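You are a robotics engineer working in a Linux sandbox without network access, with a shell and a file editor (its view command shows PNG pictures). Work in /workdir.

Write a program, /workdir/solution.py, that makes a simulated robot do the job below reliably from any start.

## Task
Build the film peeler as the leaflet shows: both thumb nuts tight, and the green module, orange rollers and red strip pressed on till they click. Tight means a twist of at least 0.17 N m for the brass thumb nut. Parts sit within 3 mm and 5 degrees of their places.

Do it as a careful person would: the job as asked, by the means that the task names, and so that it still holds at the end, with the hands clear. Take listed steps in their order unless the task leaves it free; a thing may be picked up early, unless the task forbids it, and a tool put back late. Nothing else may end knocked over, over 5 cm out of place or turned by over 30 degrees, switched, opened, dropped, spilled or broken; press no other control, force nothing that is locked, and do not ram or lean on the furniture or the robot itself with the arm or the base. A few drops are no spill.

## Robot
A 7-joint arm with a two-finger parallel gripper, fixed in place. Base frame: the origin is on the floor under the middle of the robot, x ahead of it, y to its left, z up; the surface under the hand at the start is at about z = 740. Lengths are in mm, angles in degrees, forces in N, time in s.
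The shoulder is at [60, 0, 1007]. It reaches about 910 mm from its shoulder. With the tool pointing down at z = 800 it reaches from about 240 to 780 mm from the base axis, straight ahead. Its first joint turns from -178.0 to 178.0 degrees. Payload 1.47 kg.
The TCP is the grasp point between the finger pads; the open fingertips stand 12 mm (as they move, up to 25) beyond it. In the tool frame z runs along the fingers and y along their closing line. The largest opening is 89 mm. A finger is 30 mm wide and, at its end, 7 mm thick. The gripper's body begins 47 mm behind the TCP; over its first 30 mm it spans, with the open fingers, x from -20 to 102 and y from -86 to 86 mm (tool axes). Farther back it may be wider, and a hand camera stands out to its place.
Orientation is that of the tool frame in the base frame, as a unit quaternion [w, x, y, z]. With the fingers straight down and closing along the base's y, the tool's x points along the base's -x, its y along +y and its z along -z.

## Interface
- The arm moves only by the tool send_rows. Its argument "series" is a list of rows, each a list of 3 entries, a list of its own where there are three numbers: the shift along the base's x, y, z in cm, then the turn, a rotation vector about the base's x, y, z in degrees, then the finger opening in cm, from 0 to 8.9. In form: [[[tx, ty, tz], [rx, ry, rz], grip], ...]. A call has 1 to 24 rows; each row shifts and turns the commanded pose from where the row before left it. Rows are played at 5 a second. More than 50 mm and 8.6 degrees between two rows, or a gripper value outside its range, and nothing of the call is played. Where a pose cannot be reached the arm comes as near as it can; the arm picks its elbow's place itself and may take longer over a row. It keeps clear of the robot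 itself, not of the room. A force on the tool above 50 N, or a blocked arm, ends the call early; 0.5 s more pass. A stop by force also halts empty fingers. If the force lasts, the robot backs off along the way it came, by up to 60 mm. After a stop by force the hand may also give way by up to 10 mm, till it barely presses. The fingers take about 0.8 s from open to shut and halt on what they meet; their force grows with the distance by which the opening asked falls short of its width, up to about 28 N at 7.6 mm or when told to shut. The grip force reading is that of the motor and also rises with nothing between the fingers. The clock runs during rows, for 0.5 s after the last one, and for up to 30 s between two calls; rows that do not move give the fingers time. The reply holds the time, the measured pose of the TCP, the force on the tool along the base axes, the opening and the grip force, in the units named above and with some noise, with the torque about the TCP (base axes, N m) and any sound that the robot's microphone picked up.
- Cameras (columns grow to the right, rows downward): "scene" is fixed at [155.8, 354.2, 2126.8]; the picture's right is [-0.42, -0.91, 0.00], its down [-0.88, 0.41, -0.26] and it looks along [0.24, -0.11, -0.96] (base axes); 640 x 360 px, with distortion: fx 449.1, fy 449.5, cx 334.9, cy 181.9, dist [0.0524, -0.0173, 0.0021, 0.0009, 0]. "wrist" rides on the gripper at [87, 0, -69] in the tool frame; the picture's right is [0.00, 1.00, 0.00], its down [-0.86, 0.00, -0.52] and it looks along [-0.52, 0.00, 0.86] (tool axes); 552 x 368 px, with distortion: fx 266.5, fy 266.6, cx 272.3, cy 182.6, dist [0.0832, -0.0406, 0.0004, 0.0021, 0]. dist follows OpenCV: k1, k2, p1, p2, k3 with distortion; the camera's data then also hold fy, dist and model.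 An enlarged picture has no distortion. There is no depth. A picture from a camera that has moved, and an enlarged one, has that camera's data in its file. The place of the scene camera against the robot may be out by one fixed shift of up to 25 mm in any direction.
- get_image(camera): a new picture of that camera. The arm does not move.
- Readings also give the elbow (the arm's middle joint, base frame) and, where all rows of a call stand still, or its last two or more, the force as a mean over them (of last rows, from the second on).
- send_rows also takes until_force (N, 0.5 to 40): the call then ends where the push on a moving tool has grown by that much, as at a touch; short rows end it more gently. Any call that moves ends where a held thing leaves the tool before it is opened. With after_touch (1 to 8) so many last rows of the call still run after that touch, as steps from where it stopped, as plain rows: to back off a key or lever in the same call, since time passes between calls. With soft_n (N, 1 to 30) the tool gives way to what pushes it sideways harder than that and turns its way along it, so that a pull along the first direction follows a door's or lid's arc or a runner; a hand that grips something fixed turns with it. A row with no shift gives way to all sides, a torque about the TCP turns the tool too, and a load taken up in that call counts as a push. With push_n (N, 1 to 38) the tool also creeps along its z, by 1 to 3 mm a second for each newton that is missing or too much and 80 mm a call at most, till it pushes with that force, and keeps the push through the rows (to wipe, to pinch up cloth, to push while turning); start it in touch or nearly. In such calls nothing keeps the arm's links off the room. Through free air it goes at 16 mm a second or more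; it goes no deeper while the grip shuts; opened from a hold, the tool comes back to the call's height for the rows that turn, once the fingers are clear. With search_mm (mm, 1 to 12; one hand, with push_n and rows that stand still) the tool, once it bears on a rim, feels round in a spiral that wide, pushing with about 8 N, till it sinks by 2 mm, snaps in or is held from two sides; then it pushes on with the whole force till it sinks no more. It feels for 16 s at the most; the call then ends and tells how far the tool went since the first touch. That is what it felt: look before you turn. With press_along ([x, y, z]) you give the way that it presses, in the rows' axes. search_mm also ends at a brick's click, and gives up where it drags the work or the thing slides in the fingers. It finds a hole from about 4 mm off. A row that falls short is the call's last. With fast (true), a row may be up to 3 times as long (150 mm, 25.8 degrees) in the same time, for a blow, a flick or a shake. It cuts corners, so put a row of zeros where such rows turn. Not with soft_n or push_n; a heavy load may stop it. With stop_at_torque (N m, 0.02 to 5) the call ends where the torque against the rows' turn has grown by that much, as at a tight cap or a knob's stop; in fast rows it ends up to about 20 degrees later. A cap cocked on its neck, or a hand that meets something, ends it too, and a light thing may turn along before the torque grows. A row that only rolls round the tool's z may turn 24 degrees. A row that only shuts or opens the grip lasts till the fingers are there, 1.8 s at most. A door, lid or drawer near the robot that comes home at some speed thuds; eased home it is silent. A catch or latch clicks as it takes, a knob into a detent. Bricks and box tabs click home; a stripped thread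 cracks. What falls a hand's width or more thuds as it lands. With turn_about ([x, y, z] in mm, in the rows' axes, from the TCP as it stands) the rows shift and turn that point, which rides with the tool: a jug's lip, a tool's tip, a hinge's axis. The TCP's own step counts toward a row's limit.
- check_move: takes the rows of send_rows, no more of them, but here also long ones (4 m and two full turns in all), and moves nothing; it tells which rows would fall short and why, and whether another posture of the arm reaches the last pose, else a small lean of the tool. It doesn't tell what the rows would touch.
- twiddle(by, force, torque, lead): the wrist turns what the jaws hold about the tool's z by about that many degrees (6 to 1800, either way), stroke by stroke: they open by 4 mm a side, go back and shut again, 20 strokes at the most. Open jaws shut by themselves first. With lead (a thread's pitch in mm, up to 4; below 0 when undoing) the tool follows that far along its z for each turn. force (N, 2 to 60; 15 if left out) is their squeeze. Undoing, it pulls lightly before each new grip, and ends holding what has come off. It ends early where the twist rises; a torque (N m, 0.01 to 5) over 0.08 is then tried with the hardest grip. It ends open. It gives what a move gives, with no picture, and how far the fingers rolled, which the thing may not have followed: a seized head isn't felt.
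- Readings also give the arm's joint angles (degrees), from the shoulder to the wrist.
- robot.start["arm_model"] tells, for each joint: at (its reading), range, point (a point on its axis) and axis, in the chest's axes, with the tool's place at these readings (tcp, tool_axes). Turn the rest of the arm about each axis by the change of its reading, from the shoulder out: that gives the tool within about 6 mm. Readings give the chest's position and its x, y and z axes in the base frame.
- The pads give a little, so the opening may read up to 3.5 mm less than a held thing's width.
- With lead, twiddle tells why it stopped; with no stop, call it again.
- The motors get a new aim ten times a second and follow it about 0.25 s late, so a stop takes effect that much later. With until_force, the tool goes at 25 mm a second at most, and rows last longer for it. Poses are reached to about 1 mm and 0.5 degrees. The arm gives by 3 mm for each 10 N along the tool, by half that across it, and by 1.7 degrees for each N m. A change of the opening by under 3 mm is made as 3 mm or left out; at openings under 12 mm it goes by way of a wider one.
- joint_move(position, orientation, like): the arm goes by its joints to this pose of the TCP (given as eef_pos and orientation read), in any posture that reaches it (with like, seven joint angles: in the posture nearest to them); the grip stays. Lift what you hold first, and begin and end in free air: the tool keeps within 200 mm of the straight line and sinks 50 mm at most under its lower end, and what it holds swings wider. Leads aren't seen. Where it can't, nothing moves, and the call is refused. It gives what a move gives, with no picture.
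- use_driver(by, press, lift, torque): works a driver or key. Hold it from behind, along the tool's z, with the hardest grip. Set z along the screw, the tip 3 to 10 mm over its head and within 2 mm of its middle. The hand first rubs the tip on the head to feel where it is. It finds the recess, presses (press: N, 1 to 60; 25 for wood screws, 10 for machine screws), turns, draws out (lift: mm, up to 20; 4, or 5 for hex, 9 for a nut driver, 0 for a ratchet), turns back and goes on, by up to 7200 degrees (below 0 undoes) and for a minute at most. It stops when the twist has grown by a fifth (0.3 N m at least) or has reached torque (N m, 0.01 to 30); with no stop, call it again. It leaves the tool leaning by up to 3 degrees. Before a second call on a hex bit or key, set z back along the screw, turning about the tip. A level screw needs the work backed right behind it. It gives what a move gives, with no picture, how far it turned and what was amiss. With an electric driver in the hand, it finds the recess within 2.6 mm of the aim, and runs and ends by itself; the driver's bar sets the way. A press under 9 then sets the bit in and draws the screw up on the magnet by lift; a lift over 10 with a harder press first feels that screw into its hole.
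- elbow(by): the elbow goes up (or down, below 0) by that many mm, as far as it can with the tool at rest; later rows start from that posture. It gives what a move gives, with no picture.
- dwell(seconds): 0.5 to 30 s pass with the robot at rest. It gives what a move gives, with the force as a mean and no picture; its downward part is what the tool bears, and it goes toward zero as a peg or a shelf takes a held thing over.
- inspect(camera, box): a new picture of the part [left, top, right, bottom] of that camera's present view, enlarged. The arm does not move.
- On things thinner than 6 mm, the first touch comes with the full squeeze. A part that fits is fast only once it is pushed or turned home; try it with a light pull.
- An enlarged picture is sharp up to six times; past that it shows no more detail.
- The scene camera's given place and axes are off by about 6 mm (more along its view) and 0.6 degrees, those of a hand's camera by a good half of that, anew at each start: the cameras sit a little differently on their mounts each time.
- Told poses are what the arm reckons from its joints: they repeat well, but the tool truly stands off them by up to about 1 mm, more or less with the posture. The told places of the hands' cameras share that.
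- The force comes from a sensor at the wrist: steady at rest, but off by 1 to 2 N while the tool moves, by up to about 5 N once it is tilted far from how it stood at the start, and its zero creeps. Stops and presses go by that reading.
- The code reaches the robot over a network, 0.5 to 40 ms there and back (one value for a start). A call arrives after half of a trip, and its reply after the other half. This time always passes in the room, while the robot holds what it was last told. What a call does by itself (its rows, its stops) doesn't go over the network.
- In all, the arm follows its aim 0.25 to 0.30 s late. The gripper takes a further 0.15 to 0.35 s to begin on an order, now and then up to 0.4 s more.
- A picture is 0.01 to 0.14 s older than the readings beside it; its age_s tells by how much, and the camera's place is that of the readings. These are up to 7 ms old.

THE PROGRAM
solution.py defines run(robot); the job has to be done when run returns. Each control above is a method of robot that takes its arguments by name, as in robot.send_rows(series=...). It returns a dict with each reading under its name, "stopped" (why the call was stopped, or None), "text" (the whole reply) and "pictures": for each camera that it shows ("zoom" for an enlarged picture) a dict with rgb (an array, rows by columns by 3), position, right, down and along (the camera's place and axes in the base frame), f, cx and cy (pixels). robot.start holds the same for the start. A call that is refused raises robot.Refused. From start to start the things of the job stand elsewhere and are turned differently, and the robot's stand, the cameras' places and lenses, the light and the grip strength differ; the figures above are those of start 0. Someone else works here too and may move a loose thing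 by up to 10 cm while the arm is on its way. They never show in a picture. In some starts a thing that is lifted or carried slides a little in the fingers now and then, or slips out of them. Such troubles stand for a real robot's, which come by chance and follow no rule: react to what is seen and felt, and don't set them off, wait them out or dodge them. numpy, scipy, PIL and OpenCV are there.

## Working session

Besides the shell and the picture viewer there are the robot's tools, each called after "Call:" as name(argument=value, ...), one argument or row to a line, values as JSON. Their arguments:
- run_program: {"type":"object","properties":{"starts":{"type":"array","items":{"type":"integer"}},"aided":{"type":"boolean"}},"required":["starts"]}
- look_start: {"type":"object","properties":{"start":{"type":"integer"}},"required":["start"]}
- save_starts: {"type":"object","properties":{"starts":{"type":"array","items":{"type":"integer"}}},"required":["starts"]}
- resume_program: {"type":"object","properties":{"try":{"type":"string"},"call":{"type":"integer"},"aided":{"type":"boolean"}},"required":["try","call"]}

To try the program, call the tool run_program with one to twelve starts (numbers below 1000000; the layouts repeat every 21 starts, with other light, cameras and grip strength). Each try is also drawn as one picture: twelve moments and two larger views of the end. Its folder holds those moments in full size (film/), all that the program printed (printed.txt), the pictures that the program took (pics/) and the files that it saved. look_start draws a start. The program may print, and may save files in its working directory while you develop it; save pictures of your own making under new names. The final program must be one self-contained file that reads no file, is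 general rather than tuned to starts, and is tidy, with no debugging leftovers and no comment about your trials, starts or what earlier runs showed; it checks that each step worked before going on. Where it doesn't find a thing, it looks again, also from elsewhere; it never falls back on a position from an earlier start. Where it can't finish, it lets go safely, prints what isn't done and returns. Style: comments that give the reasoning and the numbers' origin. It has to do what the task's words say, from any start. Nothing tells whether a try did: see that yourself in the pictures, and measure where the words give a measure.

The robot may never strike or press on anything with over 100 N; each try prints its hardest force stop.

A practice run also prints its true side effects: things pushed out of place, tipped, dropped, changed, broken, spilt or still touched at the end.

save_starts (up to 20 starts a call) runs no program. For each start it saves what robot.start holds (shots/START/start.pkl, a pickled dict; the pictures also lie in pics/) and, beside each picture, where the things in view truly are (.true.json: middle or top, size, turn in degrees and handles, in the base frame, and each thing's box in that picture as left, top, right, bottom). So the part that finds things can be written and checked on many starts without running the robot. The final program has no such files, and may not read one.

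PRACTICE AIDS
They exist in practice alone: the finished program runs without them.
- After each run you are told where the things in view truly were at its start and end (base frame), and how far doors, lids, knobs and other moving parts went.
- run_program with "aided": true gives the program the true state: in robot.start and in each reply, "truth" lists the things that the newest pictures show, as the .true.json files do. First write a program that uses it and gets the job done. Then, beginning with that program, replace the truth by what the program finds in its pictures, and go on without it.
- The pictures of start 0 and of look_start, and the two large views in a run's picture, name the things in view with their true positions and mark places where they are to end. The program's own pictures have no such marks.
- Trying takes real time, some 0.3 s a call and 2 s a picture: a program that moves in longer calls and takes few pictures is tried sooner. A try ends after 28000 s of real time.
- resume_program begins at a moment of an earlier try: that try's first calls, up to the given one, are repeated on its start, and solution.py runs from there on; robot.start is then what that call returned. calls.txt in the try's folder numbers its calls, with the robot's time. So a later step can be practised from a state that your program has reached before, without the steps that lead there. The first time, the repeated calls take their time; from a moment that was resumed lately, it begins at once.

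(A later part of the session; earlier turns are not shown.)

```bash
cd /workdir && cat src/e_arm.py src/f_room.py
```

```text
# ---------------------------------------------------------------------------
# The arm. Its lengths are those of robot.start["arm_model"].
# ---------------------------------------------------------------------------

SHOULDER = np.array([60.0, 0.0, 1007.0])
UPPER_ARM, FOREARM = 297.7, 351.2
EASY_REACH, FULL_REACH = 639.0, 646.0           # of the 649 mm that both make when stretched


class Trouble(Exception):
    """A step did not work."""


def bearing(point):
    """The direction from the arm's first axis to a point."""
    return np.degrees(np.arctan2(point[1] - SHOULDER[1], point[0] - SHOULDER[0]))


def roll_of(tool):
    """About what the last joint has to turn, from the camera facing away from the robot."""
    return wrap(heading_of(tool) - bearing(tool[:3, 3]))


def wrist_of(tool):
    """The wrist lies 247 mm behind the TCP and 76 mm aside, towards the shoulder."""
    ray, axis = tool[:3, 3] - SHOULDER, tool[:3, 2]
    return tool[:3, 3] - 247 * axis - 76 * unit(ray - axis * (ray @ axis))


def forearm_shape():
    """The wrist's housing is 90 mm thick and juts out by 110 mm to the right, where the forearm
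    joins it. Both are drawn 10 to 20 mm larger, since the arm picks its elbow's place itself."""
    shape = Shape(8.0)
    shape.drum(0, 0, 55, -130, 55, None)
    shape.block(rectangle(100, 0, 200, 90), -130, 55, None)
    return shape


FOREARM_SHAPE = forearm_shape()


def forearm_of(tool):
    """Its pose: at the wrist, with x towards the shoulder and z along the sixth joint's axis."""
    wrist = wrist_of(tool)
    back = unit(SHOULDER - wrist)
    left = unit(np.cross(tool[:3, 3] - SHOULDER, tool[:3, 2]))
    return pose(wrist, np.c_[back, np.cross(left, back), left])


def stretch_of(tool):
    return norm(wrist_of(tool) - SHOULDER)


def bend_of(tool):
    """About the sixth joint's angle with the elbow up; near and below 0 the wrist flips over."""
    line, span = wrist_of(tool) - SHOULDER, stretch_of(tool)
    cosine = (FOREARM ** 2 + span ** 2 - UPPER_ARM ** 2) / (2 * FOREARM * span)
    angles = np.degrees(np.arccos(np.clip([tool[:3, 2] @ line / span, cosine], -1, 1)))
    return angles[0] - angles[1] - 13           # the forearm's axis is set off by 13 degrees


def in_reach(tool, reach=EASY_REACH):
    """The wrist also keeps 130 mm off the robot's own column, and the last joint 10 degrees
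    off its end."""
    line = wrist_of(tool) - SHOULDER
    return norm(line) < reach and norm(line[:2]) > 130 and abs(roll_of(tool)) < 165


def nearer(tool, by):
    return pose(-by * unit((tool[:3, 3] - SHOULDER) * [1, 1, 0])) @ tool


def drawn_in(tool):
    """The pose, brought as much nearer to the robot as it takes to reach it."""
    return next((nearer(tool, by) for by in range(0, 300, 3)
                 if stretch_of(nearer(tool, by)) < FULL_REACH), tool)


def backed(tool, by):
    return tool @ pose((0, 0, -by))


def raised(place, by):
    return pose((0, 0, by)) @ place


def at_height(place, z):
    return raised(place, z - place[2, 3])


def between(start, goal, shares):
    """Poses on the straight line; the tool turns the way that the last joint allows."""
    swing = roll_of(goal) - roll_of(start) + bearing(goal[:3, 3]) - bearing(start[:3, 3])
    rest = turn_of(spin((0, 0, -swing)) @ goal[:3, :3] @ start[:3, :3].T)
    return [pose(start[:3, 3] + share * (goal - start)[:3, 3],
                 spin((0, 0, share * swing)) @ spin(share * rest) @ start[:3, :3])
            for share in shares]


def swung(start, goal, shares):
    """Poses on an arc round the first axis, on which the arm's posture changes the least."""
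    def about(angle):
        return flat(*SHOULDER, angle) @ pose(-SHOULDER)

    turn = bearing(goal[:3, 3]) - bearing(start[:3, 3])
    return [about(share * turn) @ place
            for share, place in zip(shares, between(start, about(-turn) @ goal, shares))]


def steps_for(start, goal, shift, turn):
    """How many steps of at most shift and turn lead from start to goal."""
    angle = 50 * angle_between(*between(start, goal, (0, 0.02)))
    return max(1, int(np.ceil(max(apart(start, goal) / shift, angle / turn))))


def eased(start, goal, speed):
    """Shares of the way that start and end gently; speed is the longest row."""
    count = steps_for(start, goal, speed / 1.6, 8 / 1.6)
    return (1 - np.cos(np.pi * np.arange(count + 1) / count)) / 2


def straight(start, goal, speed):
    return between(start, goal, eased(start, goal, speed)[1:])


class Arm:
    """Moves the tool, in the frame in which the wrist camera's places are told."""

    def __init__(self, robot):
        self.robot, self.reply = robot, robot.start
        self.camera_error = np.eye(4)
        told = self._picture(robot.start, "wrist").tool
        self.offset = np.array(robot.start["eef_pos"]) - told[:3, 3]
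        self.opening = WIDEST
        self.clicked = False                    # whether a click was heard since this was cleared
        self._lost_track()

    @property
    def tool(self):
        w, x, y, z = self.reply["orientation"]
        return pose(self.reply["eef_pos"] - self.offset,
                    Rotation.from_quat([x, y, z, w]).as_matrix())

    @property
    def gap(self):
        return self.reply["finger_gap"]

    def is_twisted(self, sideways):
        """Rows can leave the wrist flipped, or the elbow hanging sideways by more than that."""
        joints = self.reply["joint angles"]
        return abs(joints[2]) > sideways or abs(joints[4]) > 100 or joints[5] < -25

    def _lost_track(self):
        self.aim, self.readings = self.tool, 1

    def _keep_track(self):
        """Rows count from the commanded pose, which is not told. Readings scatter round it by
        half a millimetre, so it is reckoned from the rows and from the mean of the readings;
        after a miss of three times that, the mean starts afresh."""
        self.readings = min(self.readings + 1, 8) if apart(self.aim, self.tool) < 1.5 else 1
        self.aim = between(self.aim, self.tool, [1 / self.readings])[0]

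    def _use(self, control, **arguments):
        try:
            self.reply = getattr(self.robot, control)(**arguments)
        except self.robot.Refused as refusal:
            self._lost_track()
            raise Trouble(f"{control} was refused: {refusal}") from None
        self.clicked |= bool(re.search("heard.*(snap|click)", self.reply["text"]))

    def call(self, control, **arguments):
        """Uses a control that finds its own end."""
        self._use(control, **arguments)
        self._lost_track()
        return self.reply

    def play(self, poses, **options):
        """Sends poses as rows; returns whether a touch or the control itself ended them."""
        rows = []
        for goal in poses:
            count = steps_for(self.aim, goal, 48, 8.4)          # a row's limits
            for place in between(self.aim, goal, np.arange(1, count + 1) / count):
                rows.append([((place - self.aim)[:3, 3] / 10).tolist(),
                             turn_of(place[:3, :3] @ self.aim[:3, :3].T).tolist(),
                             self.opening / 10])
                self.aim = place
        for first in range(0, len(rows), 24):
            self._use("send_rows", series=rows[first:first + 24], **options)
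            stopped, short = self.reply["stopped"], "out of reach" in self.reply["text"]
            if stopped or short or "push_n" in options:
                self._lost_track()
                if stopped and (not options or "left the tool" in stopped):
                    raise Trouble(f"the arm was {stopped.split(';')[0]}")
                if short and not stopped and apart(self.tool, poses[-1]) > 2:
                    raise Trouble("the arm fell short")
                return bool(stopped)
        if norm(self.reply["force"]) < 6:
            self._keep_track()
        return False

    def move(self, goal, speed=45.0):
        """Straight through free air."""
        self.play(straight(self.aim, goal, speed))

    def advance(self, goal, force, speed):
        """Goes towards goal until the push has grown by force; returns whether it did."""
        count = steps_for(self.aim, goal, speed, 4)
        shares = np.arange(1, count + 1) / count
        return self.play(between(self.aim, goal, shares), until_force=force)

    def feel(self, goal, speed):
        """Goes towards goal; returns whether it touched something on the way. The force is off
        by 2 N in motion, so a light touch only counts if a firmer one ends at the same place."""
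        onward = pose(8 * unit((goal - self.aim)[:3, 3]))
        for _ in range(4):
            if not self.advance(goal, 3, speed):
                return False
            touch = self.tool
            if self.advance(onward @ self.aim, 5, 1) and apart(self.tool, touch) < 1.2:
                break
        return True

    def spiral(self, force, radius):
        """Feels round for a hole, and pushes with force if it finds one."""
        if not self.play([self.aim] * 6, push_n=force, search_mm=radius):
            # Only a stop brings the commanded pose back to where the loaded tool truly is.
            self.advance(raised(self.aim, -12), 1.5, 1)

    def press(self):
        """Pushes down, no harder than it takes for a click; push fits need 6 to 30 N."""
        # A load bends the arm outwards by 0.4 of what it bends it upwards, so it aims inwards.
        way = unit(-Z - 0.4 * unit((self.aim[:3, 3] - SHOULDER) * [1, 1, 0]))
        for force in (12, 20, 30, 36):
            if not self.clicked:
                # A millimetre per newton is more than the arm gives, so the force ends the move.
                # It is made in one call, as each call counts the force from its own start.
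                self.advance(pose((3 + force) * way) @ self.aim, force, (3 + force) / 23.5)

    def grip(self, opening):
        self.opening = float(np.clip(opening, 0, WIDEST))
        self.play([self.aim] * 2)

    def unwind(self, goal):
        """To a pose in free air by the joints, with the elbow up and the wrist straight, which
        leaves the last joint the most room to both sides."""
        x, y, z, w = Rotation.from_matrix(goal[:3, :3]).as_quat()
        like = [bearing(goal[:3, 3]), 10, 0, 100, 0, 70, -roll_of(goal)]
        self.call("joint_move", position=(goal[:3, 3] + self.offset).tolist(),
                  orientation=[w, x, y, z], like=[float(angle) for angle in like])

    def _picture(self, reply, name):
        return Picture(reply["pictures"][name], self.camera_error, self.gap)

    def picture(self):
        return self._picture(self.robot.get_image(camera="wrist"), "wrist")

    def enlarged(self, picture, points, margin):
        """An enlarged picture of points and margin mm round them, from where picture was taken."""
        corners = picture.pixels(points)
        low, high = np.clip([corners.min(0), corners.max(0)], 0, picture.size)
        wanted = (high - low + 2 * margin * picture.scale(points.mean(0))) / picture.size
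        size = picture.size * np.clip(wanted.max(), 1 / 6, 1)       # sharp up to six times
        corner = np.clip((low + high - size) / 2, 0, picture.size - size)
        box = [int(value) for value in (*corner, *(corner + size))]
        return self._picture(self.robot.inspect(camera="wrist", box=box), "zoom")


# ---------------------------------------------------------------------------
# What is known of the table: the peeler, the loose parts and the free space.
# ---------------------------------------------------------------------------

LEAFLET_REACH, BENCH_REACH = 345.0, 560.0       # how far they extend to either side of the base
LEAFLET_FRONT = 130.0                           # it stands farther than this behind the base


class Room:
    def __init__(self, base, tint):
        self.base, self.tint = base, tint
        self.level = base.pose[2, 3] - PLATE
        self.fitted, self.loose = [], []        # the poses of fitted parts are on the base
        self.views = []                         # pictures, with maps of where the table is bare
        self.failures = []                      # the tool's poses in grips that did not work

    def peeler_at(self, base):
        return [base] + [Thing(part.kind, base.pose @ part.pose) for part in self.fitted]

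    @property
    def peeler(self):
        return self.peeler_at(self.base)

    @property
    def things(self):
        return self.peeler + self.loose

    def vacant(self, kind):
        return [flat(*seat) for seat in kind.seats
                if not any(part.kind is kind and apart(part.pose, flat(*seat)) < 1 for part in self.fitted)]

    def loose_of(self, kind):
        return [thing for thing in self.loose if thing.kind is kind]

    def on_the_bench(self, point):
        """The parts lie round the base; things farther off belong to other work."""
        x, y, _ = apply(inv(self.base.pose), point)
        return abs(x) < BENCH_REACH and y < 450 and point[0] > 265

    def on_the_peeler(self, point):
        x, y, _ = apply(inv(self.base.pose), point)
        return abs(x) < 112 and abs(y) < 65

    def stands(self, thing):
        """Whether a part stands upright on the table, as all do at first."""
        return lean_of(thing.pose) < 1 and abs(thing.pose[2, 3] - self.level) < 0.5

    def forget(self, thing):
        self.loose = [other for other in self.loose if other is not thing]

    def update(self, picture):
        """Strikes off the parts that have gone and enters those that stand in the picture."""
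        picture.sort_colours(self.tint, self.level)
        self.strike_off(picture)
        for kind in LEAFLET_ORDER:
            for thing in detect(picture, kind, self.level):
                # Lifted a little, so that two flat things do not merely touch with their faces.
                lifted = kind.shape, raised(thing.pose, 2)
                rivals = [other for other in self.things if distance(lifted, other.body) < -1
                          or norm(thing.middle - other.middle) < 12]
                # Of two readings of one place the newer holds, unless it is clearly the worse.
                if self.on_the_bench(thing.middle) and all(
                        other in self.loose and not other.all_round
                        and thing.score > other.score - 0.1 for other in rivals):
                    self.loose = [other for other in self.loose if other not in rivals] + [thing]

    def strike_off(self, picture):
        """Forgets the parts in whose place the picture shows bare table."""
        for thing in self.loose:
            area = (picture.paint(thing.body) > 0) & picture.open_view
            if (picture.shows(picture.pixels(thing.corners)).mean() > 0.45
                    and area.sum() > 30 and picture.colours["table"][area].mean() > 0.75):
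                self.forget(thing)

    def enter(self, thing):
        """Notes a part that was found. One that needs no push or turn may have fallen into place."""
        kind = thing.kind
        for seat in self.vacant(kind) if not kind.clicks and kind is not NUT else ():
            if alike(thing, Thing(kind, self.base.pose @ seat), 2.5, 4):
                return self.fitted.append(Thing(kind, seat))
        self.loose.append(thing)

    def strangers(self, picture, kind):
        """Where patches of a part's colour lie that no known thing accounts for."""
        patch = unexplained(picture, self.things)[kind.colour]
        scale = picture.scale(picture.onto(picture.centre[None], self.level)[0])
        patch = grow(shrink(patch, 1), 1 + 3 * scale)           # drops specks, joins pieces
        spots = []
        for contour in cv2.findContours(patch.astype(np.uint8), cv2.RETR_EXTERNAL,
                                        cv2.CHAIN_APPROX_NONE)[0]:
            middle = np.array([cv2.minAreaRect(contour)[0]])
            spot = picture.onto(middle, self.level + PLATE + 20)[0]
            if not self.on_the_peeler(spot):
                spot = picture.onto(middle, self.level + 10)[0]
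            # Where the table never showed bare, the patch is of something that was always there.
            if (cv2.contourArea(contour) > 130 * scale ** 2 and self.on_the_bench(spot)
                    and self.leeway(spot[None], 1) > 0):
                spots.append(spot)
        return spots

    def follow_base(self, picture):
        """Finds the base anew if it is no longer where it was."""
        def fitted(place, reach):
            base = Thing(BASE, place)
            return fit([picture], base, LYING, reach, self.peeler_at(base)[1:])

        if fitted(self.base.pose, 2).score < 0.5:
            places = [self.base.pose, *itertools.chain(*guesses(picture, BASE, self.level))]
            best = max((fitted(place, 10) for place in places), key=lambda base: base.score)
            self.base = best if best.score > 0.6 else self.base

    def carve(self, picture):
        """A sight line that ends on the table or on a known part runs through free space."""
        known = grow(picture.paint(*(thing.body for thing in self.things)) > 0, 6)
        bare = picture.colours["table"] | known & picture.open_view
        bare = np.pad(cv2.medianBlur(bare.astype(np.uint8), 5)[1:-1, 1:-1], 1)
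        # For each pixel, how far the nearest that is not bare lies, less 2 for the blur.
        self.views.append((picture, cv2.distanceTransform(bare, cv2.DIST_L2, 3) - 2))

    def leeway(self, points, limit):
        """How far points keep off all that is no part (leaflet, wall and other people's work),
        as far as that is under limit."""
        aside, behind, _ = apply(inv(self.base.pose), points).T
        height = np.maximum(points[:, 2] - self.level, 0)
        by_leaflet = (np.abs(aside) < LEAFLET_REACH) & (behind > LEAFLET_FRONT)
        # Elsewhere on the bench nothing is taller than a reel of 115 mm.
        leeway = np.where(by_leaflet | (np.abs(aside) > BENCH_REACH) | (height < 130), 0.0, limit)
        # Nothing overhangs, so a point is free if a place under it is. The leaflet leans back by
        # 30 degrees, of which 24 are relied on; as one can see under it, only its foot counts.
        # The floor is no obstacle; the table's front strip stands in for it.
        x = np.maximum(points[:, 0] - 0.45 * by_leaflet * height, 360)
        for rise in (np.minimum(height, 90) * ~by_leaflet, 0 * height):
            under = np.c_[x, points[:, 1], self.level + rise]
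            for picture, bare in self.views:
                index = np.flatnonzero((leeway < limit) & (under[:, 2] < picture.eye[2] - 30))
                seen = apply(inv(picture.camera), under[index])
                pixels = picture.project(seen)
                shown = picture.shows(pixels)
                room = bare[tuple(pixels[shown].round().astype(int).T[::-1])]
                np.maximum.at(leeway, index[shown], room * seen[shown, 2] / picture.focus[0])
                if leeway.min() >= limit:
                    return limit
        return leeway.min()

    def hand(self, tool, gap):
        """The bodies of the hand and, where a tilted tool brings it low, of the forearm."""
        hand, forearm = (hand_shape(round(gap)), tool), (FOREARM_SHAPE, forearm_of(tool))
        return [hand, forearm] if lowest([forearm]) < self.level + 130 else [hand]

    def clearance(self, bodies, but=None, enough=-np.inf):
        """How near bodies come to anything, up to 15 mm. The answer is final as soon as it is
        under enough."""
        least, things = 15.0, [thing for thing in self.things if thing is not but]
        for shape, place in bodies:
            corners = apply(place, shape.corners)
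            low, high = corners.min(0) - 15, corners.max(0) + 15
            for thing in things:
                if (thing.corners.min(0) < high).all() and (thing.corners.max(0) > low).all():
                    least = min(least, distance((shape, place), thing.body, max(least, 1.0)))
                    if least < enough:
                        return least
            least = self.leeway(np.vstack([corners, apply(place, shape.wire[::3])]), least)
            if least < enough:
                break
        return least
```

```bash
cd /workdir && cat src/g_grips.py src/h_carry.py
```

```text
# ---------------------------------------------------------------------------
# Choosing a grip. Costs are in rough units of risk: 10 degrees of tilt make one.
# ---------------------------------------------------------------------------

STAND_OFF = 100.0       # from this far back along the tool the part shows whole, above the fingers
TILTS = range(-30, 61, 10)              # beyond these the camera or the wrist meets the table
SKEWS = (0, -20, 20, -40, 40, -55, 55)  # the fingers turn a flat-sided part straight as they shut
PAD_PLACES = (0, -6, 6, -10, 10, -13, 13)


@dataclass
class Grip:
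    thing: Thing
    hold: Hold
    tool: np.ndarray        # where the fingers shut
    opening: int
    in_hand: np.ndarray     # the part in the tool's axes once they have
    cost: float
    ending: float = 0.0     # the tool's tilt for setting the part down
    turns_left: int = 0     # the quarter turns that it then still needs to stand upright

    @property
    def fits(self):
        return self.hold is self.thing.kind.hold

    def clearance(self, room):
        """The least room that the hand has on its way in; 0 where it cannot go."""
        hand, thing = room.hand(self.tool, self.opening), self.thing
        shut = finger_shape(round(self.hold.width + 2)), np.eye(4)
        if (lowest(hand) < room.level + 1 or distance(hand[0], thing.body, 2) < 1
                or distance(shut, (thing.kind.shape, self.in_hand), 2) < 0):
            return 0.0
        least = np.inf
        for back in (0, 20, 50, STAND_OFF):
            hand = room.hand(backed(self.tool, back), self.opening)
            least = min(least, room.clearance(hand, but=thing, enough=1))
            if least < 1:
                return 0.0
        straightened = self.tool @ self.in_hand
        if not self.fits and angle_between(straightened, thing.pose) > 1:
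            sweep = between(thing.pose, straightened, (0.3, 0.65, 1))
            least = min(least, room.clearance([(thing.kind.shape, place) for place in sweep], thing))
        return least


def facing_down(at, line):
    """The pose with y along a closing line and z as nearly down as that allows."""
    across = unit(np.cross(line, -Z))
    return pose(at, np.c_[across, line, np.cross(across, line)])


def posture_cost(tool, reach, present):
    """What speaks against a pose of the arm; present is the tool's pose if it is already near."""
    ends = tool, backed(tool, STAND_OFF)
    if not all(in_reach(end, reach) for end in ends):
        return np.inf
    turn = abs(roll_of(tool)) / 60 if present is None else angle_between(tool, present) / 20
    return turn + max(0, stretch_of(tool) - EASY_REACH) + max(0, 10 - bend_of(ends[1])) / 12


def fitting_grips(thing, present):
    kind, hold = thing.kind, thing.kind.hold
    in_hand = inv(backed(facing_down(hold.at, hold.axis), fingertip(hold.width)))
    for turn in np.arange(0, 360, kind.period or 15) if lean_of(thing.pose) < 1 else ():
        tool = thing.pose @ flat(0, 0, 0, turn) @ inv(in_hand)
        yield Grip(thing, hold, tool, round(hold.width + 2 * hold.slack), in_hand,
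                   posture_cost(tool, EASY_REACH, present))


def closing_lines(thing):
    """The spare holds whose closing line is within 33 degrees of level, each with its pose."""
    level_turn = np.degrees(np.arctan2(-thing.pose[2, 0], thing.pose[2, 1]))
    floor, top = np.sort(thing.corners[:, 2])[[0, -1]]
    for hold in thing.kind.spares:
        at = apply(thing.pose, hold.at)
        at[2] = max(at[2], min(floor + 7, top - 2.5))       # on flat parts the pads need height
        all_round = not thing.kind.period and hold.axis is not Z
        for turn in level_turn + np.arange(0, 180, 15) if all_round else (0,):
            line = thing.pose[:3, :3] @ spin(turn * Z) @ hold.axis
            for side in (1, -1) if abs(line[2]) < 0.55 else ():
                yield hold, facing_down(at, side * line)


def turns_left(kind, face):
    """A part on its side is one quarter turn from upright if it can be held by the axis of that
    turn; if not, or upside down, it has to be stood on another side first."""
    if abs(face[2]) > 0.5:
        return 0 if face[2] < 0 or kind is BAR else 2
    usable = not kind.period or any(abs(hold.axis @ np.cross(face, Z)) > 0.5 for hold in kind.spares)
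    return 1 if usable else 2


def fetching_grips(thing, present):
    """Grips to bring a part to a better place, turned as far towards upright as can be."""
    kind, floor = thing.kind, thing.corners[:, 2].min()
    downs = np.array([-attitude(0, tilt)[2] for tilt in TILTS])     # in the tool's axes
    for (hold, frame), tilt in itertools.product(closing_lines(thing), TILTS):
        tilted, tip = pose(rot=spin(tilt * Y)), fingertip(hold.width)
        fingers = finger_shape(round(hold.width)).corners
        # For each tilt of setting it down: how the part would come to lie, and how far it tips.
        plumbs = downs @ (inv(frame @ tilted) @ thing.pose)[:3, :3]
        faces = [resting_face(kind, plumb) for plumb in plumbs]
        lefts = np.array([turns_left(kind, face) for face in faces])
        tipping = np.degrees(np.arccos(np.minimum(1, (plumbs * faces).sum(1))))
        for skew in SKEWS if kind.period and lean_of(thing.pose) < 1 else (0,):
            slant = np.radians(abs(skew))
            opening = round((hold.width + 24 * np.sin(slant)) / np.cos(slant) + 2 * hold.slack)
            skewed = frame @ flat(0, 0, 0, skew) @ tilted
            if opening > WIDEST or not in_reach(backed(skewed, tip), FULL_REACH + 25):
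                continue
            for place in PAD_PLACES:
                # As deep as the support allows, less 2 mm; or shallow, if there is no room.
                pad = pose((-place, 0, -tip))
                deepest = (apply(skewed @ pad, fingers)[:, 2].min() - floor - 2) / -skewed[2, 2]
                for depth in {min(deepest, 10), min(deepest, 3)} if deepest > 1.2 else ():
                    tool = skewed @ backed(pad, -depth)
                    in_hand = inv(frame @ tilted @ backed(pad, -depth)) @ thing.pose
                    drops = np.maximum(0, 2 + (fingers @ downs.T).max(0)
                                       - (apply(in_hand, kind.shape.corners) @ downs.T).max(0))
                    endings = 15 * lefts + tipping / 8 + drops / 2
                    best = endings.argmin()
                    cost = (posture_cost(tool, FULL_REACH, present) + endings[best] + abs(tilt) / 10
                            + abs(skew) / 8 + 6 * abs(frame[2, 1]) + abs(hold.at[0]) / 20
                            + 5 / min(depth, PAD - abs(place), 6))
                    for less in (0, round(2 * hold.slack) - 5):     # or with only 2.5 mm a side
                        yield Grip(thing, hold, tool, opening - less, in_hand, cost + less,
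                                   TILTS[best], lefts[best])


def best_grip(room, grips):
    """The cheapest grip, counting in a lack of room and failures at the same place."""
    best, least = None, np.inf
    for grip in sorted(grips, key=lambda grip: grip.cost):
        cost = grip.cost + 8 * sum(apart(grip.tool, tool) < 12 and angle_between(grip.tool, tool) < 25
                                   for tool in room.failures)
        if grip.cost >= least:
            break
        clearance = grip.clearance(room) if cost < least else 0
        cost += 0.7 * max(0, 8 - clearance) + 4 * (clearance < 2.5)
        if clearance >= 1 and cost < least:
            best, least = grip, cost
    return best if least < (12 if best and best.fits else np.inf) else None


def plan_grip(room, thing, present=None):
    """The grip for fitting the part, or else one to fetch it."""
    return (best_grip(room, fitting_grips(thing, present))
            or best_grip(room, fetching_grips(thing, present)))


def resting_place(room, grip, near):
    """The tool's pose for setting a part down where the next grip has room, and how it lies then."""
    kind, fallback = grip.thing.kind, None
    spots = [np.array([x, y]) for x in range(400, 741, 30)
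             for y in room.base.pose[1, 3] + np.arange(-390, 391, 30)]
    spots = sorted((spot for spot in spots if 400 < norm(spot - SHOULDER[:2]) < 680),
                   key=lambda spot: norm(spot - near[:2]))
    # A part that is still to be turned is laid crosswise, where the tool can tilt the farthest.
    rolls = (80, -80, 50, -50, 0) if grip.turns_left else (0, 35, -35, 70, -70, 100, -100)
    tries = 12
    for spot, roll in itertools.product(spots, rolls):
        tool = pose(rot=attitude(bearing(spot) + roll, grip.ending))
        part = Thing(kind, tool @ grip.in_hand)
        height = min(lowest([part.body]), lowest([(hand_shape(round(grip.hold.width)), tool)]) - 2)
        tool[:3, 3] = *(spot - part.middle[:2]), room.level - height
        there = settled(Thing(kind, tool @ grip.in_hand))
        there.pose = raised(there.pose, room.level - lowest([there.body]))
        hands = [body for back in (0, 45) for body in room.hand(backed(tool, back), grip.opening)]
        if (not in_reach(tool) or bend_of(tool) < 10 or lowest(hands) < room.level + 1
                or room.clearance([there.body], grip.thing, 15) < 15
                or room.clearance(hands, grip.thing, 6) < 6):
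            continue
        fallback = fallback or (tool, there)
        if grip.turns_left and tries:
            following, tries = best_grip(room, fetching_grips(there, None)), tries - 1
            if following and following.turns_left < grip.turns_left:
                return tool, there
        elif best_grip(room, fitting_grips(there, None)):
            return tool, there
    if not fallback:
        raise Trouble(f"there is no room to set the {kind.name} down")
    return fallback


# ---------------------------------------------------------------------------
# Moving about, taking and setting down.
# ---------------------------------------------------------------------------

class Carrier:
    def __init__(self, robot):
        self.arm = Arm(robot)
        self.room = None
        self.held = None        # the part in the fingers, in the tool's axes
        self.grip = None        # how it was taken
        self.lost = None        # a part that has to be looked for, where it last was

    @property
    def carried(self):
        return Thing(self.held.kind, self.arm.tool @ self.held.pose)

    @property
    def is_gripping(self):
        """The pads give by up to 3.5 mm."""
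        return self.arm.opening == 0 and -3.5 < self.arm.gap - self.grip.hold.width < 1.5

    def bodies(self, tool):
        """The hand and what it holds, with the tool at that pose."""
        if self.held:
            return self.room.hand(tool, self.arm.gap) + [(self.held.kind.shape, tool @ self.held.pose)]
        return self.room.hand(tool, self.arm.opening)

    def above(self, tool, height):
        """The pose raised as far as needed to have hand and part that high above the table."""
        return raised(tool, max(0.0, self.room.level + height - lowest(self.bodies(tool))))

    def rise(self, height):
        goal = self.above(self.arm.aim, height)
        if apart(goal, self.arm.aim) > 0.5:
            self.arm.move(drawn_in(goal), 30)

    def clear_height(self, tool):
        """The least z of the TCP, from the pose's own up, with 10 mm of room all round.

        Parts are carried low, so that one that slips does not fall far. The empty hand stays
        above any part that may have been put in its way.
        """
        tool = self.above(tool, 20 if self.held else 55)
        for extra in range(0, 166, 15):
            if self.room.clearance(self.bodies(drawn_in(raised(tool, extra))), enough=10) >= 10:
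                return tool[2, 3] + extra
        return np.inf

    def travel(self, goal):
        """Swings round to goal, over what lies in the way, or round it on the robot's side."""
        # Where the forearm comes low, it has to lie as forearm_of has it.
        sideways = 20 if wrist_of(goal)[2] < self.room.level + 230 else 55
        if self.arm.is_twisted(sideways) and not self.held:
            self.untwist()
        start, speed = self.arm.aim, 25 if self.held else 38
        shares, ends, courses = eased(start, goal, speed), (start[2, 3], goal[2, 3]), []
        for detour in (0, 60, 120):
            route = [at_height(nearer(tool, detour * np.sin(np.pi * share)), min(ends))
                     for share, tool in zip(shares, swung(start, goal, shares))]
            heights = np.array([self.clear_height(tool) for tool in route])
            climb = heights[1:-1].max(initial=0) - max(ends)
            courses.insert(0, (climb + detour / 2, route, heights))
            if climb < 60:
                break
        _, route, heights = min(courses, key=lambda course: course[0])
        heights[np.isinf(heights)] = max(*ends, self.room.level + 200)
        heights[[0, -1]] = np.maximum(heights[[0, -1]], ends)
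        # One hump, a step wider than the obstacles, with slopes of 45 degrees.
        heights = maximum_filter1d(heights, 3)
        heights = np.minimum(np.maximum.accumulate(heights), np.maximum.accumulate(heights[::-1])[::-1])
        run = np.cumsum([0] + [max(apart(a, b), 3 * angle_between(a, b))
                               for a, b in zip(route, route[1:])])
        route = [drawn_in(at_height(tool, (heights - np.abs(run - here)).max()))
                 for tool, here in zip(route, run)]
        self.arm.play(straight(start, route[0], speed) + route[1:] + straight(route[-1], goal, speed))

    def untwist(self):
        """Straightens the arm high up and near the robot, as the hand swings wide on the way."""
        with suppress(Trouble):
            self.rise(200)
        heading = bearing(self.arm.aim[:3, 3])
        spot = apply(flat(*SHOULDER[:2], self.room.level, heading), (450, 0, 260))
        with suppress(Trouble):
            self.arm.unwind(pose(spot, attitude(heading)))

    def take(self, grip):
        """Shuts the fingers on a part, from the stand-off before it."""
        arm, room, name = self.arm, self.room, grip.thing.kind.name
        room.forget(grip.thing)
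        self.grip, self.lost, arm.opening = grip, grip.thing, grip.opening
        arm.move(backed(grip.tool, 30))
        touched = arm.feel(grip.tool, 4)
        arrived = not touched or apart(arm.tool, grip.tool) < 2.5
        if arrived:
            if touched:
                arm.move(raised(arm.aim, 1))
            arm.grip(0)
        if not self.is_gripping:
            gap = arm.gap
            if gap > 2:         # with nothing there, the part was moved and the grip is not to blame
                room.failures.append(grip.tool)
            self.let_go(grip.opening)
            raise Trouble(f"the fingers shut to {gap} mm at the {name}" if arrived
                          else f"the fingers met something on their way to the {name}")
        place = inv(arm.tool) @ grip.tool @ grip.in_hand
        place[1, 3] = grip.in_hand[1, 3]                    # the fingers centre it between them
        self.held, self.lost = Thing(grip.thing.kind, place), None

    def let_go(self, opening):
        self.held = None
        self.arm.grip(opening)
        self.arm.move(backed(self.arm.aim, 45), 20)

    def lose(self):
        """Opens the hand where it is; the part will have to be looked for."""
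        self.lost = self.carried
        self.let_go(max(self.grip.opening, self.arm.gap + 4))

    def lift_off(self):
        """On the peeler a part may be caught on a pin, so it is drawn up clear of them gently."""
        goal = self.above(self.arm.aim, PLATE + PIN_TOP + 5)
        if self.room.on_the_peeler(self.carried.middle) and self.arm.advance(goal, 9, 3):
            self.room.failures.append(self.grip.tool)
            self.lose()
            raise Trouble(f"the {self.lost.kind.name} is caught")

    def set_down(self, tool, there):
        """Sets the held part on the table, by touch, since it may have slid in the fingers."""
        self.lift_off()
        self.travel(raised(tool, 12))
        self.arm.feel(raised(tool, -6), 1.2)
        self.let_go(self.grip.opening + 4)
        if self.room.stands(there):
            self.room.loose.append(there)
        else:
            self.lost = there   # on its side it may roll

    def withdraw(self):
        """Lowers what is still held on to what is under it, and takes the hand away."""
        with suppress(Trouble):
            if self.held and self.is_gripping:
                height = lowest(self.bodies(self.arm.aim)) - self.room.level
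                self.arm.feel(raised(self.arm.aim, -height - 6), 2)
        with suppress(Trouble):
            if self.held:
                self.lose()
            self.rise(200)
```

```bash
cd /workdir && cat src/i_look.py src/j_job.py; cat dev/z_debug.py
```

```text
# ---------------------------------------------------------------------------
# Looking for things.
# ---------------------------------------------------------------------------

TABLE = 740.0           # its height as the task gives it, good enough to find the base
# Roll and tilt of the tool for looking at a spot: three that differ most, then ones for far spots.
VIEWS = ((-70, 0), (0, 40), (70, 0), (0, 0), (-35, 20), (35, 20), (-30, 45), (30, 45), (0, 60),
         (-20, 60), (20, 60), (-120, 0), (120, 0))


def viewpoint(target, heading, tilt, far):
    """The tool's pose in which the camera looks at target from that far."""
    rot = attitude(heading, tilt)
    return pose(target - rot @ apply(MOUNT, (0, 0, far)), rot)


def overhead(x, y, z, tilt):
    """The tool's pose with the camera at that place; at a tilt of 31 it looks straight down."""
    rot = attitude(bearing((x, y)), tilt)
    return drawn_in(pose(np.array([x, y, z]) - rot @ MOUNT[:3, 3], rot))


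class Finder(Carrier):
    def find_base(self):
        self.arm.unwind(overhead(560, 0, TABLE + 450, 22))
        for x, y in ((560, 0), (560, 220), (560, -220), (650, 100), (480, -100)):
            self.arm.move(overhead(x, y, TABLE + 450, 22))
            picture = self.arm.picture()
            tint = picture.table_tint()
            picture.sort_colours(tint, TABLE)
            found = [base for base in detect(picture, BASE, TABLE) if base.score > 0.7]
            if found:
                return max(found, key=lambda base: base.score), tint
        raise Trouble("the base is nowhere to be seen")

    def calibrate(self, base):
        """The camera sits some millimetres and up to a degree off its told place. The base is
        measured from six sides; only the right correction makes all six agree."""
        sights, corners = [], BASE.shape.corners[::8]
        for heading, tilt, far in ((0, 30, 300), (-70, 0, 240), (-50, 35, 210),
                                   (0, 0, 200), (50, 35, 210), (70, 0, 240)):
            self.arm.move(viewpoint(apply(base.pose, (0, 0, 15)), heading, tilt, far))
            picture = self.arm.enlarged(self.arm.picture(), base.corners, 15)
            seen = fit([picture], base, (10, 10, 8, 2, 2, 4), 14)
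            seen = fit([picture], seen, (10, 10, 8, 2, 2, 4), 1.5)
            if seen.score > 0.6:
                sights.append((picture, picture.pixels(apply(seen.pose, corners))))
        if len(sights) < 4:
            raise Trouble("the base could not be measured")

        def misses(values, plate):
            place = base.pose @ nudge(values[6:])
            return np.concatenate([
                (picture.project(apply(inv(picture.told @ nudge(values[:6])) @ place, corners))
                 - pixels).ravel() / picture.scale(place[:3, 3]) for picture, pixels in sights]
                + [[30 * (place[2, 3] - z) for z in plate]])

        def solve(*plate):
            values = least_squares(misses, np.zeros(12), args=(plate,)).x
            return nudge(values[:6]), Thing(BASE, base.pose @ nudge(values[6:]))

        self.arm.camera_error, base = solve(self.feel_plate(solve()[1]))
        return base

    def feel_plate(self, base):
        """The plate's height by a light touch on its bare back corner: pictures tell depth worst,
        and the fingertips have to be right to a millimetre."""
        spot = base.pose @ pose((-62, 38, fingertip(0)), attitude(90))
        self.arm.opening = 0
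        self.arm.move(raised(spot, 80))
        self.arm.move(raised(spot, 5))
        touched = self.arm.feel(raised(spot, -6), 0.7)
        height = self.arm.tool[2, 3] - 25
        self.arm.move(raised(spot, 80))
        if not touched:
            raise Trouble("the base is not felt where it is seen")
        return height

    def survey(self, shift=0.0):
        """Looks over the table round the base, from above all that stands on it."""
        room, pictures = self.room, []
        self.arm.opening = WIDEST
        self.rise(290)
        for x, y, tilt in ((720, 110, 34), (680, 330, 36), (500, 300, 18), (500, 0, 18),
                           (500, -300, 18), (680, -330, 36), (720, -110, 34)):
            self.arm.move(overhead(x - abs(shift), room.base.pose[1, 3] + y + shift,
                                   room.level + 410, tilt))
            pictures.append(self.arm.picture())
            room.update(pictures[-1])
        for picture in pictures:
            room.carve(picture)
        return pictures

    def views(self, spot, far):
        """Pictures of a spot, one side after the other."""
        room, self.arm.opening = self.room, WIDEST
        tools = [viewpoint(spot, bearing(spot) + roll, tilt, far) for roll, tilt in VIEWS]
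        tools = [tool for tool in tools
                 if in_reach(tool) and room.clearance(room.hand(tool, WIDEST), enough=10) >= 10]
        for tool in sorted(sorted(tools, key=lambda tool: bend_of(tool) < 5)[:3], key=roll_of):
            self.travel(tool)
            picture = self.arm.picture()
            picture.sort_colours(room.tint, room.level)
            yield picture

    def look_round(self, kind, spot):
        """How a part lies at a spot, or None if there is none."""
        room, size, pictures, zooms = self.room, kind.shape.size.max(), [], []
        for picture in self.views(spot, 190 + 0.7 * size):
            pictures.append(picture)
            zooms.append(self.arm.enlarged(picture, spot[None], size / 2 + 22))
        seated = [Thing(kind, room.base.pose @ seat) for seat in room.vacant(kind)]
        return locate(pictures, zooms, kind, spot, room.things, room.level, seated) if zooms else None

    def examine(self, kind, spots, done):
        """Looks round the first spots that are not yet done, till it has found a part."""
        for spot in spots:
            if len(done) < 5 and all(norm((spot - other)[:2]) > 15 for other in done):
                done.append(spot)
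                thing = self.look_round(kind, spot)
                if thing:
                    self.room.enter(thing)
                    return True
        return False

    def search(self):
        """Finds the lost part: from high up by its colour, then from close by."""
        room, kind, last, done = self.room, self.lost.kind, self.lost.middle, []
        last[2] = room.level + (PLATE + 20 if room.on_the_peeler(last) else 10)
        self.rise(150)
        for picture in self.views(last, 350):
            room.strike_off(picture)
            spots = sorted(room.strangers(picture, kind), key=lambda spot: norm(spot - last))
            if self.examine(kind, spots[:2], done):
                break
        else:
            self.examine(kind, [last], [])
        self.lost = None

    def measure(self, picture, thing):
        """A loose part's exact place, or None if a close look shows that it does not lie so."""
        zoom = self.arm.enlarged(picture, thing.corners, 8)
        others = [other for other in self.room.things if other is not thing]
        guesses = [thing] + ([] if thing.all_round else half_turns(thing)[:2])
        seen = max((fit([zoom], guess, LYING, 3, others) for guess in guesses),
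                   key=lambda seen: seen.evidence)
        if seen.score > 0.4 if thing.all_round else seen.score > 0.55 and self.room.stands(seen):
            return replace(seen, all_round=thing.all_round)
        return None


# ---------------------------------------------------------------------------
# The job.
# ---------------------------------------------------------------------------

TIGHT = 0.24            # N m: the 0.17 asked for, with a margin for the wrist sensor's error
SETBACKS = 8            # how often one step of the leaflet may go wrong


class Impasse(Exception):
    """The job cannot be finished."""


class Job(Finder):
    def choose(self, kind):
        """A grip on the next part of a kind. First comes one that has fallen, as it may be in the
        way; then one that can be fitted at once, the surest and nearest first."""
        room = self.room
        for shift in (50, -50, None):
            parts = sorted(room.loose_of(kind), key=lambda thing: apart(thing.pose, room.base.pose)
                           + 3000 * max(0, 0.75 - thing.score))
            grips = itertools.chain(
                (plan_grip(room, thing) for thing in parts if not room.stands(thing)),
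                (best_grip(room, fitting_grips(thing, None)) for thing in parts),
                (plan_grip(room, thing) for thing in parts))
            grip = next(filter(None, grips), None)
            if grip or not room.vacant(kind):
                return grip
            if shift:
                pictures = self.survey(shift)
                if len(room.loose_of(kind)) < len(room.vacant(kind)):
                    self.examine(kind, [spot for picture in pictures
                                        for spot in room.strangers(picture, kind)], [])
        raise Impasse(f"no {kind.name} that can be gripped is to be seen")

    def approach(self, grip):
        """Brings the hand before a part and looks again, since it may have been moved meanwhile.
        Returns the corrected grip, or None if another has to be chosen."""
        room, kind = self.room, grip.thing.kind
        self.arm.opening = grip.opening
        self.travel(backed(grip.tool, STAND_OFF))
        picture, count = self.arm.picture(), len(room.loose_of(kind))
        room.update(picture)
        near = [thing for thing in room.loose_of(kind) if norm(thing.middle - grip.thing.middle) < 15]
        if not near:
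            self.lost = grip.thing if len(room.loose_of(kind)) < count else None
            return None
        seen = self.measure(picture, near[0])
        room.forget(near[0])
        if not seen:
            self.lost = near[0]
            return None
        room.loose.append(seen)
        room.carve(picture)
        again = plan_grip(room, seen, grip.tool)
        if again and angle_between(again.tool, grip.tool) < 21 and apart(again.tool, grip.tool) < 20:
            return again
        return None

    def pick(self, kind):
        """Takes a part as it is held for fitting; one that lies badly is first set down better.
        Returns False if it turns out that none is needed any more."""
        for _ in range(12):
            if self.lost:
                self.search()
            grip = self.room.vacant(kind) and self.choose(kind)
            if not grip:
                return False
            grip = self.approach(grip)
            if grip and grip.fits:
                self.take(grip)
                return True
            if grip:
                place = resting_place(self.room, grip, grip.thing.middle)
                self.take(grip)
                self.set_down(*place)
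        raise Trouble(f"the {kind.name} could not be taken")

    def sight(self):
        """Measures the base and the held part from one place, so that the camera's errors cancel.

        One view hardly tells a shift along the pads from one in height. Parts slide downwards, so
        the place along the pads is kept as it was taken, and heights 2 mm apart are tried.
        """
        room, kind, picture = self.room, self.held.kind, self.arm.picture()
        expected = Thing(kind, picture.tool @ self.held.pose)
        zoom = self.arm.enlarged(picture, expected.corners, 8)
        spread = (*(0.25 + 0.75 * kind.hold.axis[:2]), 1, 0, 0, bool(kind.period))
        fits = {slide: fit([zoom], Thing(kind, raised(expected.pose, -slide)), spread, 1.5,
                           room.peeler) for slide in (0, 2, 4)}
        part = fits[max(fits, key=lambda slide: fits[slide].score - 0.015 * slide)]
        base = fit([picture], room.base, (2, 2, 0.3, 0, 0, 1), 2.5, room.peeler[1:] + [part])
        note("   sight", (inv(expected.pose) @ part.pose)[:3, 3], round(part.score, 2), (inv(room.base.pose) @ base.pose)[:3, 3], round(base.score, 2))
        if part.score < 0.35 or base.score < 0.4:
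            raise Trouble(f"the {kind.name} is not to be made out over its place")
        room.base = base
        self.held = Thing(kind, inv(zoom.tool) @ part.pose)

    def tool_at(self, seat, height):
        """The tool's pose that has the held part that high above its seat."""
        return self.room.base.pose @ raised(seat, height) @ inv(self.held.pose)

    def height(self, seat):
        return (inv(self.room.base.pose @ seat) @ self.carried.pose)[2, 3]

    def bring(self):
        """Brings the held part over a seat, unless it has fallen on to one; returns that seat."""
        kind, place = self.held.kind, inv(self.room.base.pose) @ self.carried.pose
        turns = np.arange(0, 360, kind.period) if kind.period else (0, yaw_of(place))
        seats = [[seat @ flat(0, 0, 0, turn) for turn in turns] for seat in self.room.vacant(kind)]
        for seat in itertools.chain(*seats):
            if (norm((seat - place)[:2, 3]) < 2.5 and place[2, 3] < kind.mouth
                    and angle_between(seat, place) < 3):
                return seat
        seat = min(seats[0] if kind.period else seats[0][:1],
                   key=lambda seat: abs(roll_of(self.tool_at(seat, 0))))
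        self.lift_off()
        self.travel(self.tool_at(seat, kind.mouth - seat[2, 3] + 10))
        return seat

    def is_down(self, seat):
        """A loose fit drops all the way and a click fit to within 2 mm; a nut meets its thread
        5.5 mm up. Each limit lies between that and the height of the rim."""
        kind = self.held.kind
        if not self.is_gripping:
            raise Trouble(f"the {kind.name} is no longer in the fingers")
        note("   at", round(self.height(seat), 2))
        if kind.clicks:
            return self.arm.clicked or self.height(seat) <= 2.5
        return self.height(seat) <= (8.5 if kind is NUT else 6)

    def lower(self, seat):
        """Lowers the held part on to its seat; where it lands on a rim, it feels for the hole."""
        arm, kind = self.arm, self.held.kind
        mouth = kind.mouth - seat[2, 3]
        for _ in range(3):
            if self.height(seat) > mouth:
                self.sight()
                if kind is DRIVE:       # it has under 1 mm of room beside the pinch roller's tyre
                    arm.move(self.tool_at(pose(-2 * Y) @ seat, mouth + 3), 10)
                arm.move(self.tool_at(seat, mouth + 3), 10)
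            for force in (3, 8):        # the first touch is often a mere brush
                arm.advance(self.tool_at(seat, -15), force, 1.3)
                if self.is_down(seat):
                    return
            for radius in (2, 3):
                arm.spiral(30 if kind.clicks else 8, radius)
                if self.is_down(seat):
                    return
            arm.advance(raised(arm.aim, mouth + 10 - self.height(seat)), 9, 3)
        raise Trouble(f"the {kind.name} does not go down on to its place")

    def press_on_top(self):
        """A part that slid in the fingers before it clicked is pressed with the shut fingers."""
        arm, above = self.arm, self.arm.aim
        arm.grip(0)
        if arm.feel(raised(above, -50), 3):
            arm.press()
        arm.move(above, 20)
        arm.grip(self.grip.opening)

    def tighten(self):
        """Runs the nut down its 1 mm thread, till the twist has stopped it twice in a row."""
        stops = 0
        for _ in range(8):
            stop = self.arm.call("twiddle", by=90 if stops else 1800, force=15, torque=TIGHT,
                                 lead=1.0)["stopped"] or ""
            stops = stops + 1 if "torque asked" in stop else 0
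            if stops == 2:
                return
            if "nothing" in stop:
                break
        self.lose()
        raise Trouble("the thumb nut does not come tight")

    def check(self, part):
        """Whether a part that was just let go sits on its seat, within the task's 3 mm and 5
        degrees. One picture mostly tells; in doubt it is looked at from all round."""
        room, picture = self.room, self.arm.picture()
        seen = fit([self.arm.enlarged(picture, part.corners, 8)], part,
                   (0.5, 0.5, 5, 2, 2, 2 * bool(part.kind.period)), 4, room.peeler)
        if seen.score > 0.55 and alike(seen, part, 5, 4) and (seen.pose - part.pose)[2, 3] < 2.2:
            return True
        self.lost = part
        self.rise(150)
        seen = self.look_round(part.kind, part.middle)
        self.lost = None if seen else part
        if seen and not alike(seen, part, 3, 5):
            room.enter(seen)
        return bool(seen) and alike(seen, part, 3, 5)

    def insert(self):
        arm, kind = self.arm, self.held.kind
        arm.clicked = False
        seat = self.bring()
        self.lower(seat)
        if kind.clicks:
            arm.press()
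        if kind is NUT:
            self.tighten()
        note("   home", round(self.height(seat), 2))
        self.let_go(max(self.grip.opening, arm.gap))
        if kind.clicks and not arm.clicked:
            self.press_on_top()
        # Only its own seat makes a part click, so that needs no further look.
        if not (kind.clicks and arm.clicked):
            if not self.check(Thing(kind, self.room.base.pose @ seat)):
                raise Trouble(f"the {kind.name} does not sit on its place")
            if kind.clicks:
                print(f"The {kind.name} is pressed on to its place, but no click was heard.")
        self.room.fitted.append(Thing(kind, seat))

    def recover(self):
        """After a step that went wrong: sets aside what is still held, to take it afresh."""
        if self.held and self.is_gripping:
            grip = replace(self.grip, in_hand=self.held.pose)
            self.set_down(*resting_place(self.room, grip, self.carried.middle))
            for picture in itertools.islice(self.views(self.room.base.middle, 350), 1):
                self.room.follow_base(picture)
        elif self.held:
            self.lose()

    def build(self):
        base, tint = self.find_base()
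        self.room = Room(self.calibrate(base), tint)
        self.survey()
        for kind in LEAFLET_ORDER:
            setbacks = 0
            while self.room.vacant(kind):
                try:
                    self.recover()
                    if self.pick(kind):
                        self.insert()
                except Trouble as trouble:
                    print(f"Setback: {trouble}.")
                    setbacks += 1
                    if setbacks > SETBACKS:
                        raise


def run(robot):
    job = Job(robot)
    try:
        job.build()
        print("The film peeler is built.")
    except (Trouble, Impasse) as reason:
        left = [kind.name for kind in LEAFLET_ORDER if not job.room or job.room.vacant(kind)]
        print(f"Stopped: {reason}. Not done: {', '.join(left)}.")
    finally:
        if job.room:
            job.withdraw()


# ----- development logging -----
import time as _time, pickle as _pickle, traceback as _tb, builtins as _bi
np.set_printoptions(precision=2, suppress=True, linewidth=200)
_log = open('log.txt', 'w', buffering=1); _n = [0]; _job = [None]
def _say(*a): _bi.print(*a, file=_log)
def print(*a): _say('P', *a); _bi.print(*a)
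def note(*a): _say('N', *a)
def _six(T): return np.r_[T[:3, 3], turn_of(T[:3, :3])]
class _Robot:
    def __init__(s, r): s.r = r; s.start = r.start; s.Refused = r.Refused
    def __getattr__(s, name):
        def f(**k):
            r = getattr(s.r, name)(**k); _n[0] += 1
            if name in ('get_image', 'inspect'): _say(' #%d %s' % (_n[0], name)); return r
            known = ('time_s', 'eef_pos', 'orientation', 'force:', 'ft_torque', 'finger_gap', 'grip_force', 'joint', 'elbow', 'chest')
            extra = [l for l in r['text'].split('\n') if not l.startswith(known + ('stopped', 'mean force'))]
            o = {a: b for a, b in k.items() if a not in ('series', 'position', 'orientation', 'like')}
            _say(' #%d %s%s t%.0f' % (_n[0], name[:4], len(k['series']) if 'series' in k else '', r.get('time_s', 0)), o or '', r.get('eef_pos'), 'F', r.get('force'), 'g', r.get('finger_gap'), 'j', [round(a) for a in r.get('joint angles', [])], ('STOP ' + r['stopped'].replace('stopped in ', '').replace('the force on the tool changed by as much as was asked', 'touch').split('; the commanded')[0]) if r['stopped'] else '', extra or '')
            return r
        return f
_fit = fit; _quiet = [0]
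def _draw(p, out, others, name):
    im = (255 * (p.rgb[..., ::-1] / 255.) ** .75).astype(np.uint8).copy()
    if out:
        for u in visible_edges(p, out, others)[1]: cv2.circle(im, tuple((u * 16).astype(int)), 14, (255, 0, 255), -1, cv2.LINE_AA, 4)
    cv2.imwrite(name + '.jpg', im)
def fit(pictures, thing, spread, reach, others=()):
    out = _fit(pictures, thing, spread, reach, others); p = pictures[0]
    if not p.colours and _job[0] is not None and not _quiet[0]:
        piv = flat(*thing.pose[:3, 3], yaw_of(thing.pose))
        _say('  fit', thing.kind.name, _six(inv(piv) @ out.pose @ inv(thing.pose) @ piv), 'score %.2f n%d l%.0f' % (out.score, out.edges, lean_of(thing.pose)))
        name = 'fit_%04d_%s' % (_n[0], thing.kind.name.split()[-1])
        if _last[0] == name and spread is LYING and out.evidence < _last[1]: return out
        _last[:] = name, out.evidence
        _draw(p, out, others, name)
        _pickle.dump(dict(told=p.told, error=p.error, gap=_job[0].arm.gap, kind=thing.kind.name, start=thing.pose, out=out.pose, spread=spread, reach=reach, others=[(o.kind.name, o.pose) for o in others]), open(name + '.pkl', 'wb'))
    return out
_last = [None, 0]
_locate = locate
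def locate(pictures, zooms, kind, spot, known, level, hints):
    _quiet[0] = 1; out = _locate(pictures, zooms, kind, spot, known, level, hints); _quiet[0] = 0
    for i, z in enumerate(zooms): _draw(z, out, known, 'loc_%04d_%d' % (_n[0], i))
    return out
def _state(s):
    r = s.room; L = lambda ts: [(t.kind.name, t.pose, t.score, t.edges, t.all_round) for t in ts if t]
    _pickle.dump(dict(error=s.arm.camera_error, base=r.base.pose, tint=r.tint, fitted=L(r.fitted), loose=L(r.loose), lost=L([s.lost]), failures=r.failures, views=[p.number for p, _ in r.views]), open('state_%04d.pkl' % _n[0], 'wb'))
_pic = Arm._picture
def _numbered(s, *a): p = _pic(s, *a); p.number = _n[0]; return p
Arm._picture = _numbered
def _wrap(cls, name, before=None, after=None):
    g = getattr(cls, name)
    def f(s, *a, **k):
        if before: _say(name.upper(), before(s, *a, **k))
        t = _time.process_time(); r = g(s, *a, **k)
        if after: _say(name, '->', after(s, r), 'cpu%.0f' % (_time.process_time() - t))
        return r
    setattr(cls, name, f)
_th = lambda t: t and '%s(%.0f,%.0f,%.0f y%.0f l%.0f s%.2f)' % (t.kind.name.split()[-1], *t.pose[:3, 3], yaw_of(t.pose), lean_of(t.pose), t.score)
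_gr = lambda g: g and '%s %s w%g at%g op%d tilt%.0f roll%.0f end%d left%d cost%.1f' % (_th(g.thing), 'FIT' if g.fits else 'FETCH', g.hold.width, g.hold.at[0], g.opening, 180 - lean_of(g.tool), roll_of(g.tool), g.ending, g.turns_left, g.cost)
_wrap(Job, 'calibrate', after=lambda s, r: (_six(s.arm.camera_error), _six(r.pose), lean_of(r.pose).round(2)))
_wrap(Job, 'survey', after=lambda s, r: [_th(t) for t in sorted(s.room.loose, key=lambda t: t.kind.name)])
_wrap(Job, 'choose', after=lambda s, r: (_state(s), _gr(r))[1])
_wrap(Job, 'approach', after=lambda s, r: 'ok' if r else 'AGAIN lost=%s' % _th(s.lost))
_wrap(Job, 'take', before=lambda s, g: _gr(g))
_wrap(Job, 'set_down', before=lambda s, tool, there: (_th(there), round(roll_of(tool))))
_wrap(Job, 'insert', before=lambda s: s.held.kind.name)
_wrap(Job, 'search', before=lambda s: (_state(s), _th(s.lost))[1])
_wrap(Job, 'look_round', before=lambda s, k, spot: (_state(s), spot)[1], after=lambda s, r: _th(r))
_wrap(Job, 'untwist', before=lambda s: '')
_wrap(Job, 'lose', before=lambda s: '')
_wrap(Job, 'feel_plate', before=lambda s, b: (_six(b.pose),), after=lambda s, r: r)
_init = Job.__init__
def _i(s, r): _job[0] = s; _init(s, r)
Job.__init__ = _i
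_run = run
def run(robot):
    t = _time.time()
    try: _run(_Robot(robot))
    except Exception: _say(_tb.format_exc()); raise
    finally: _say('real', round(_time.time() - t), 'cpu', round(_time.process_time()))
```

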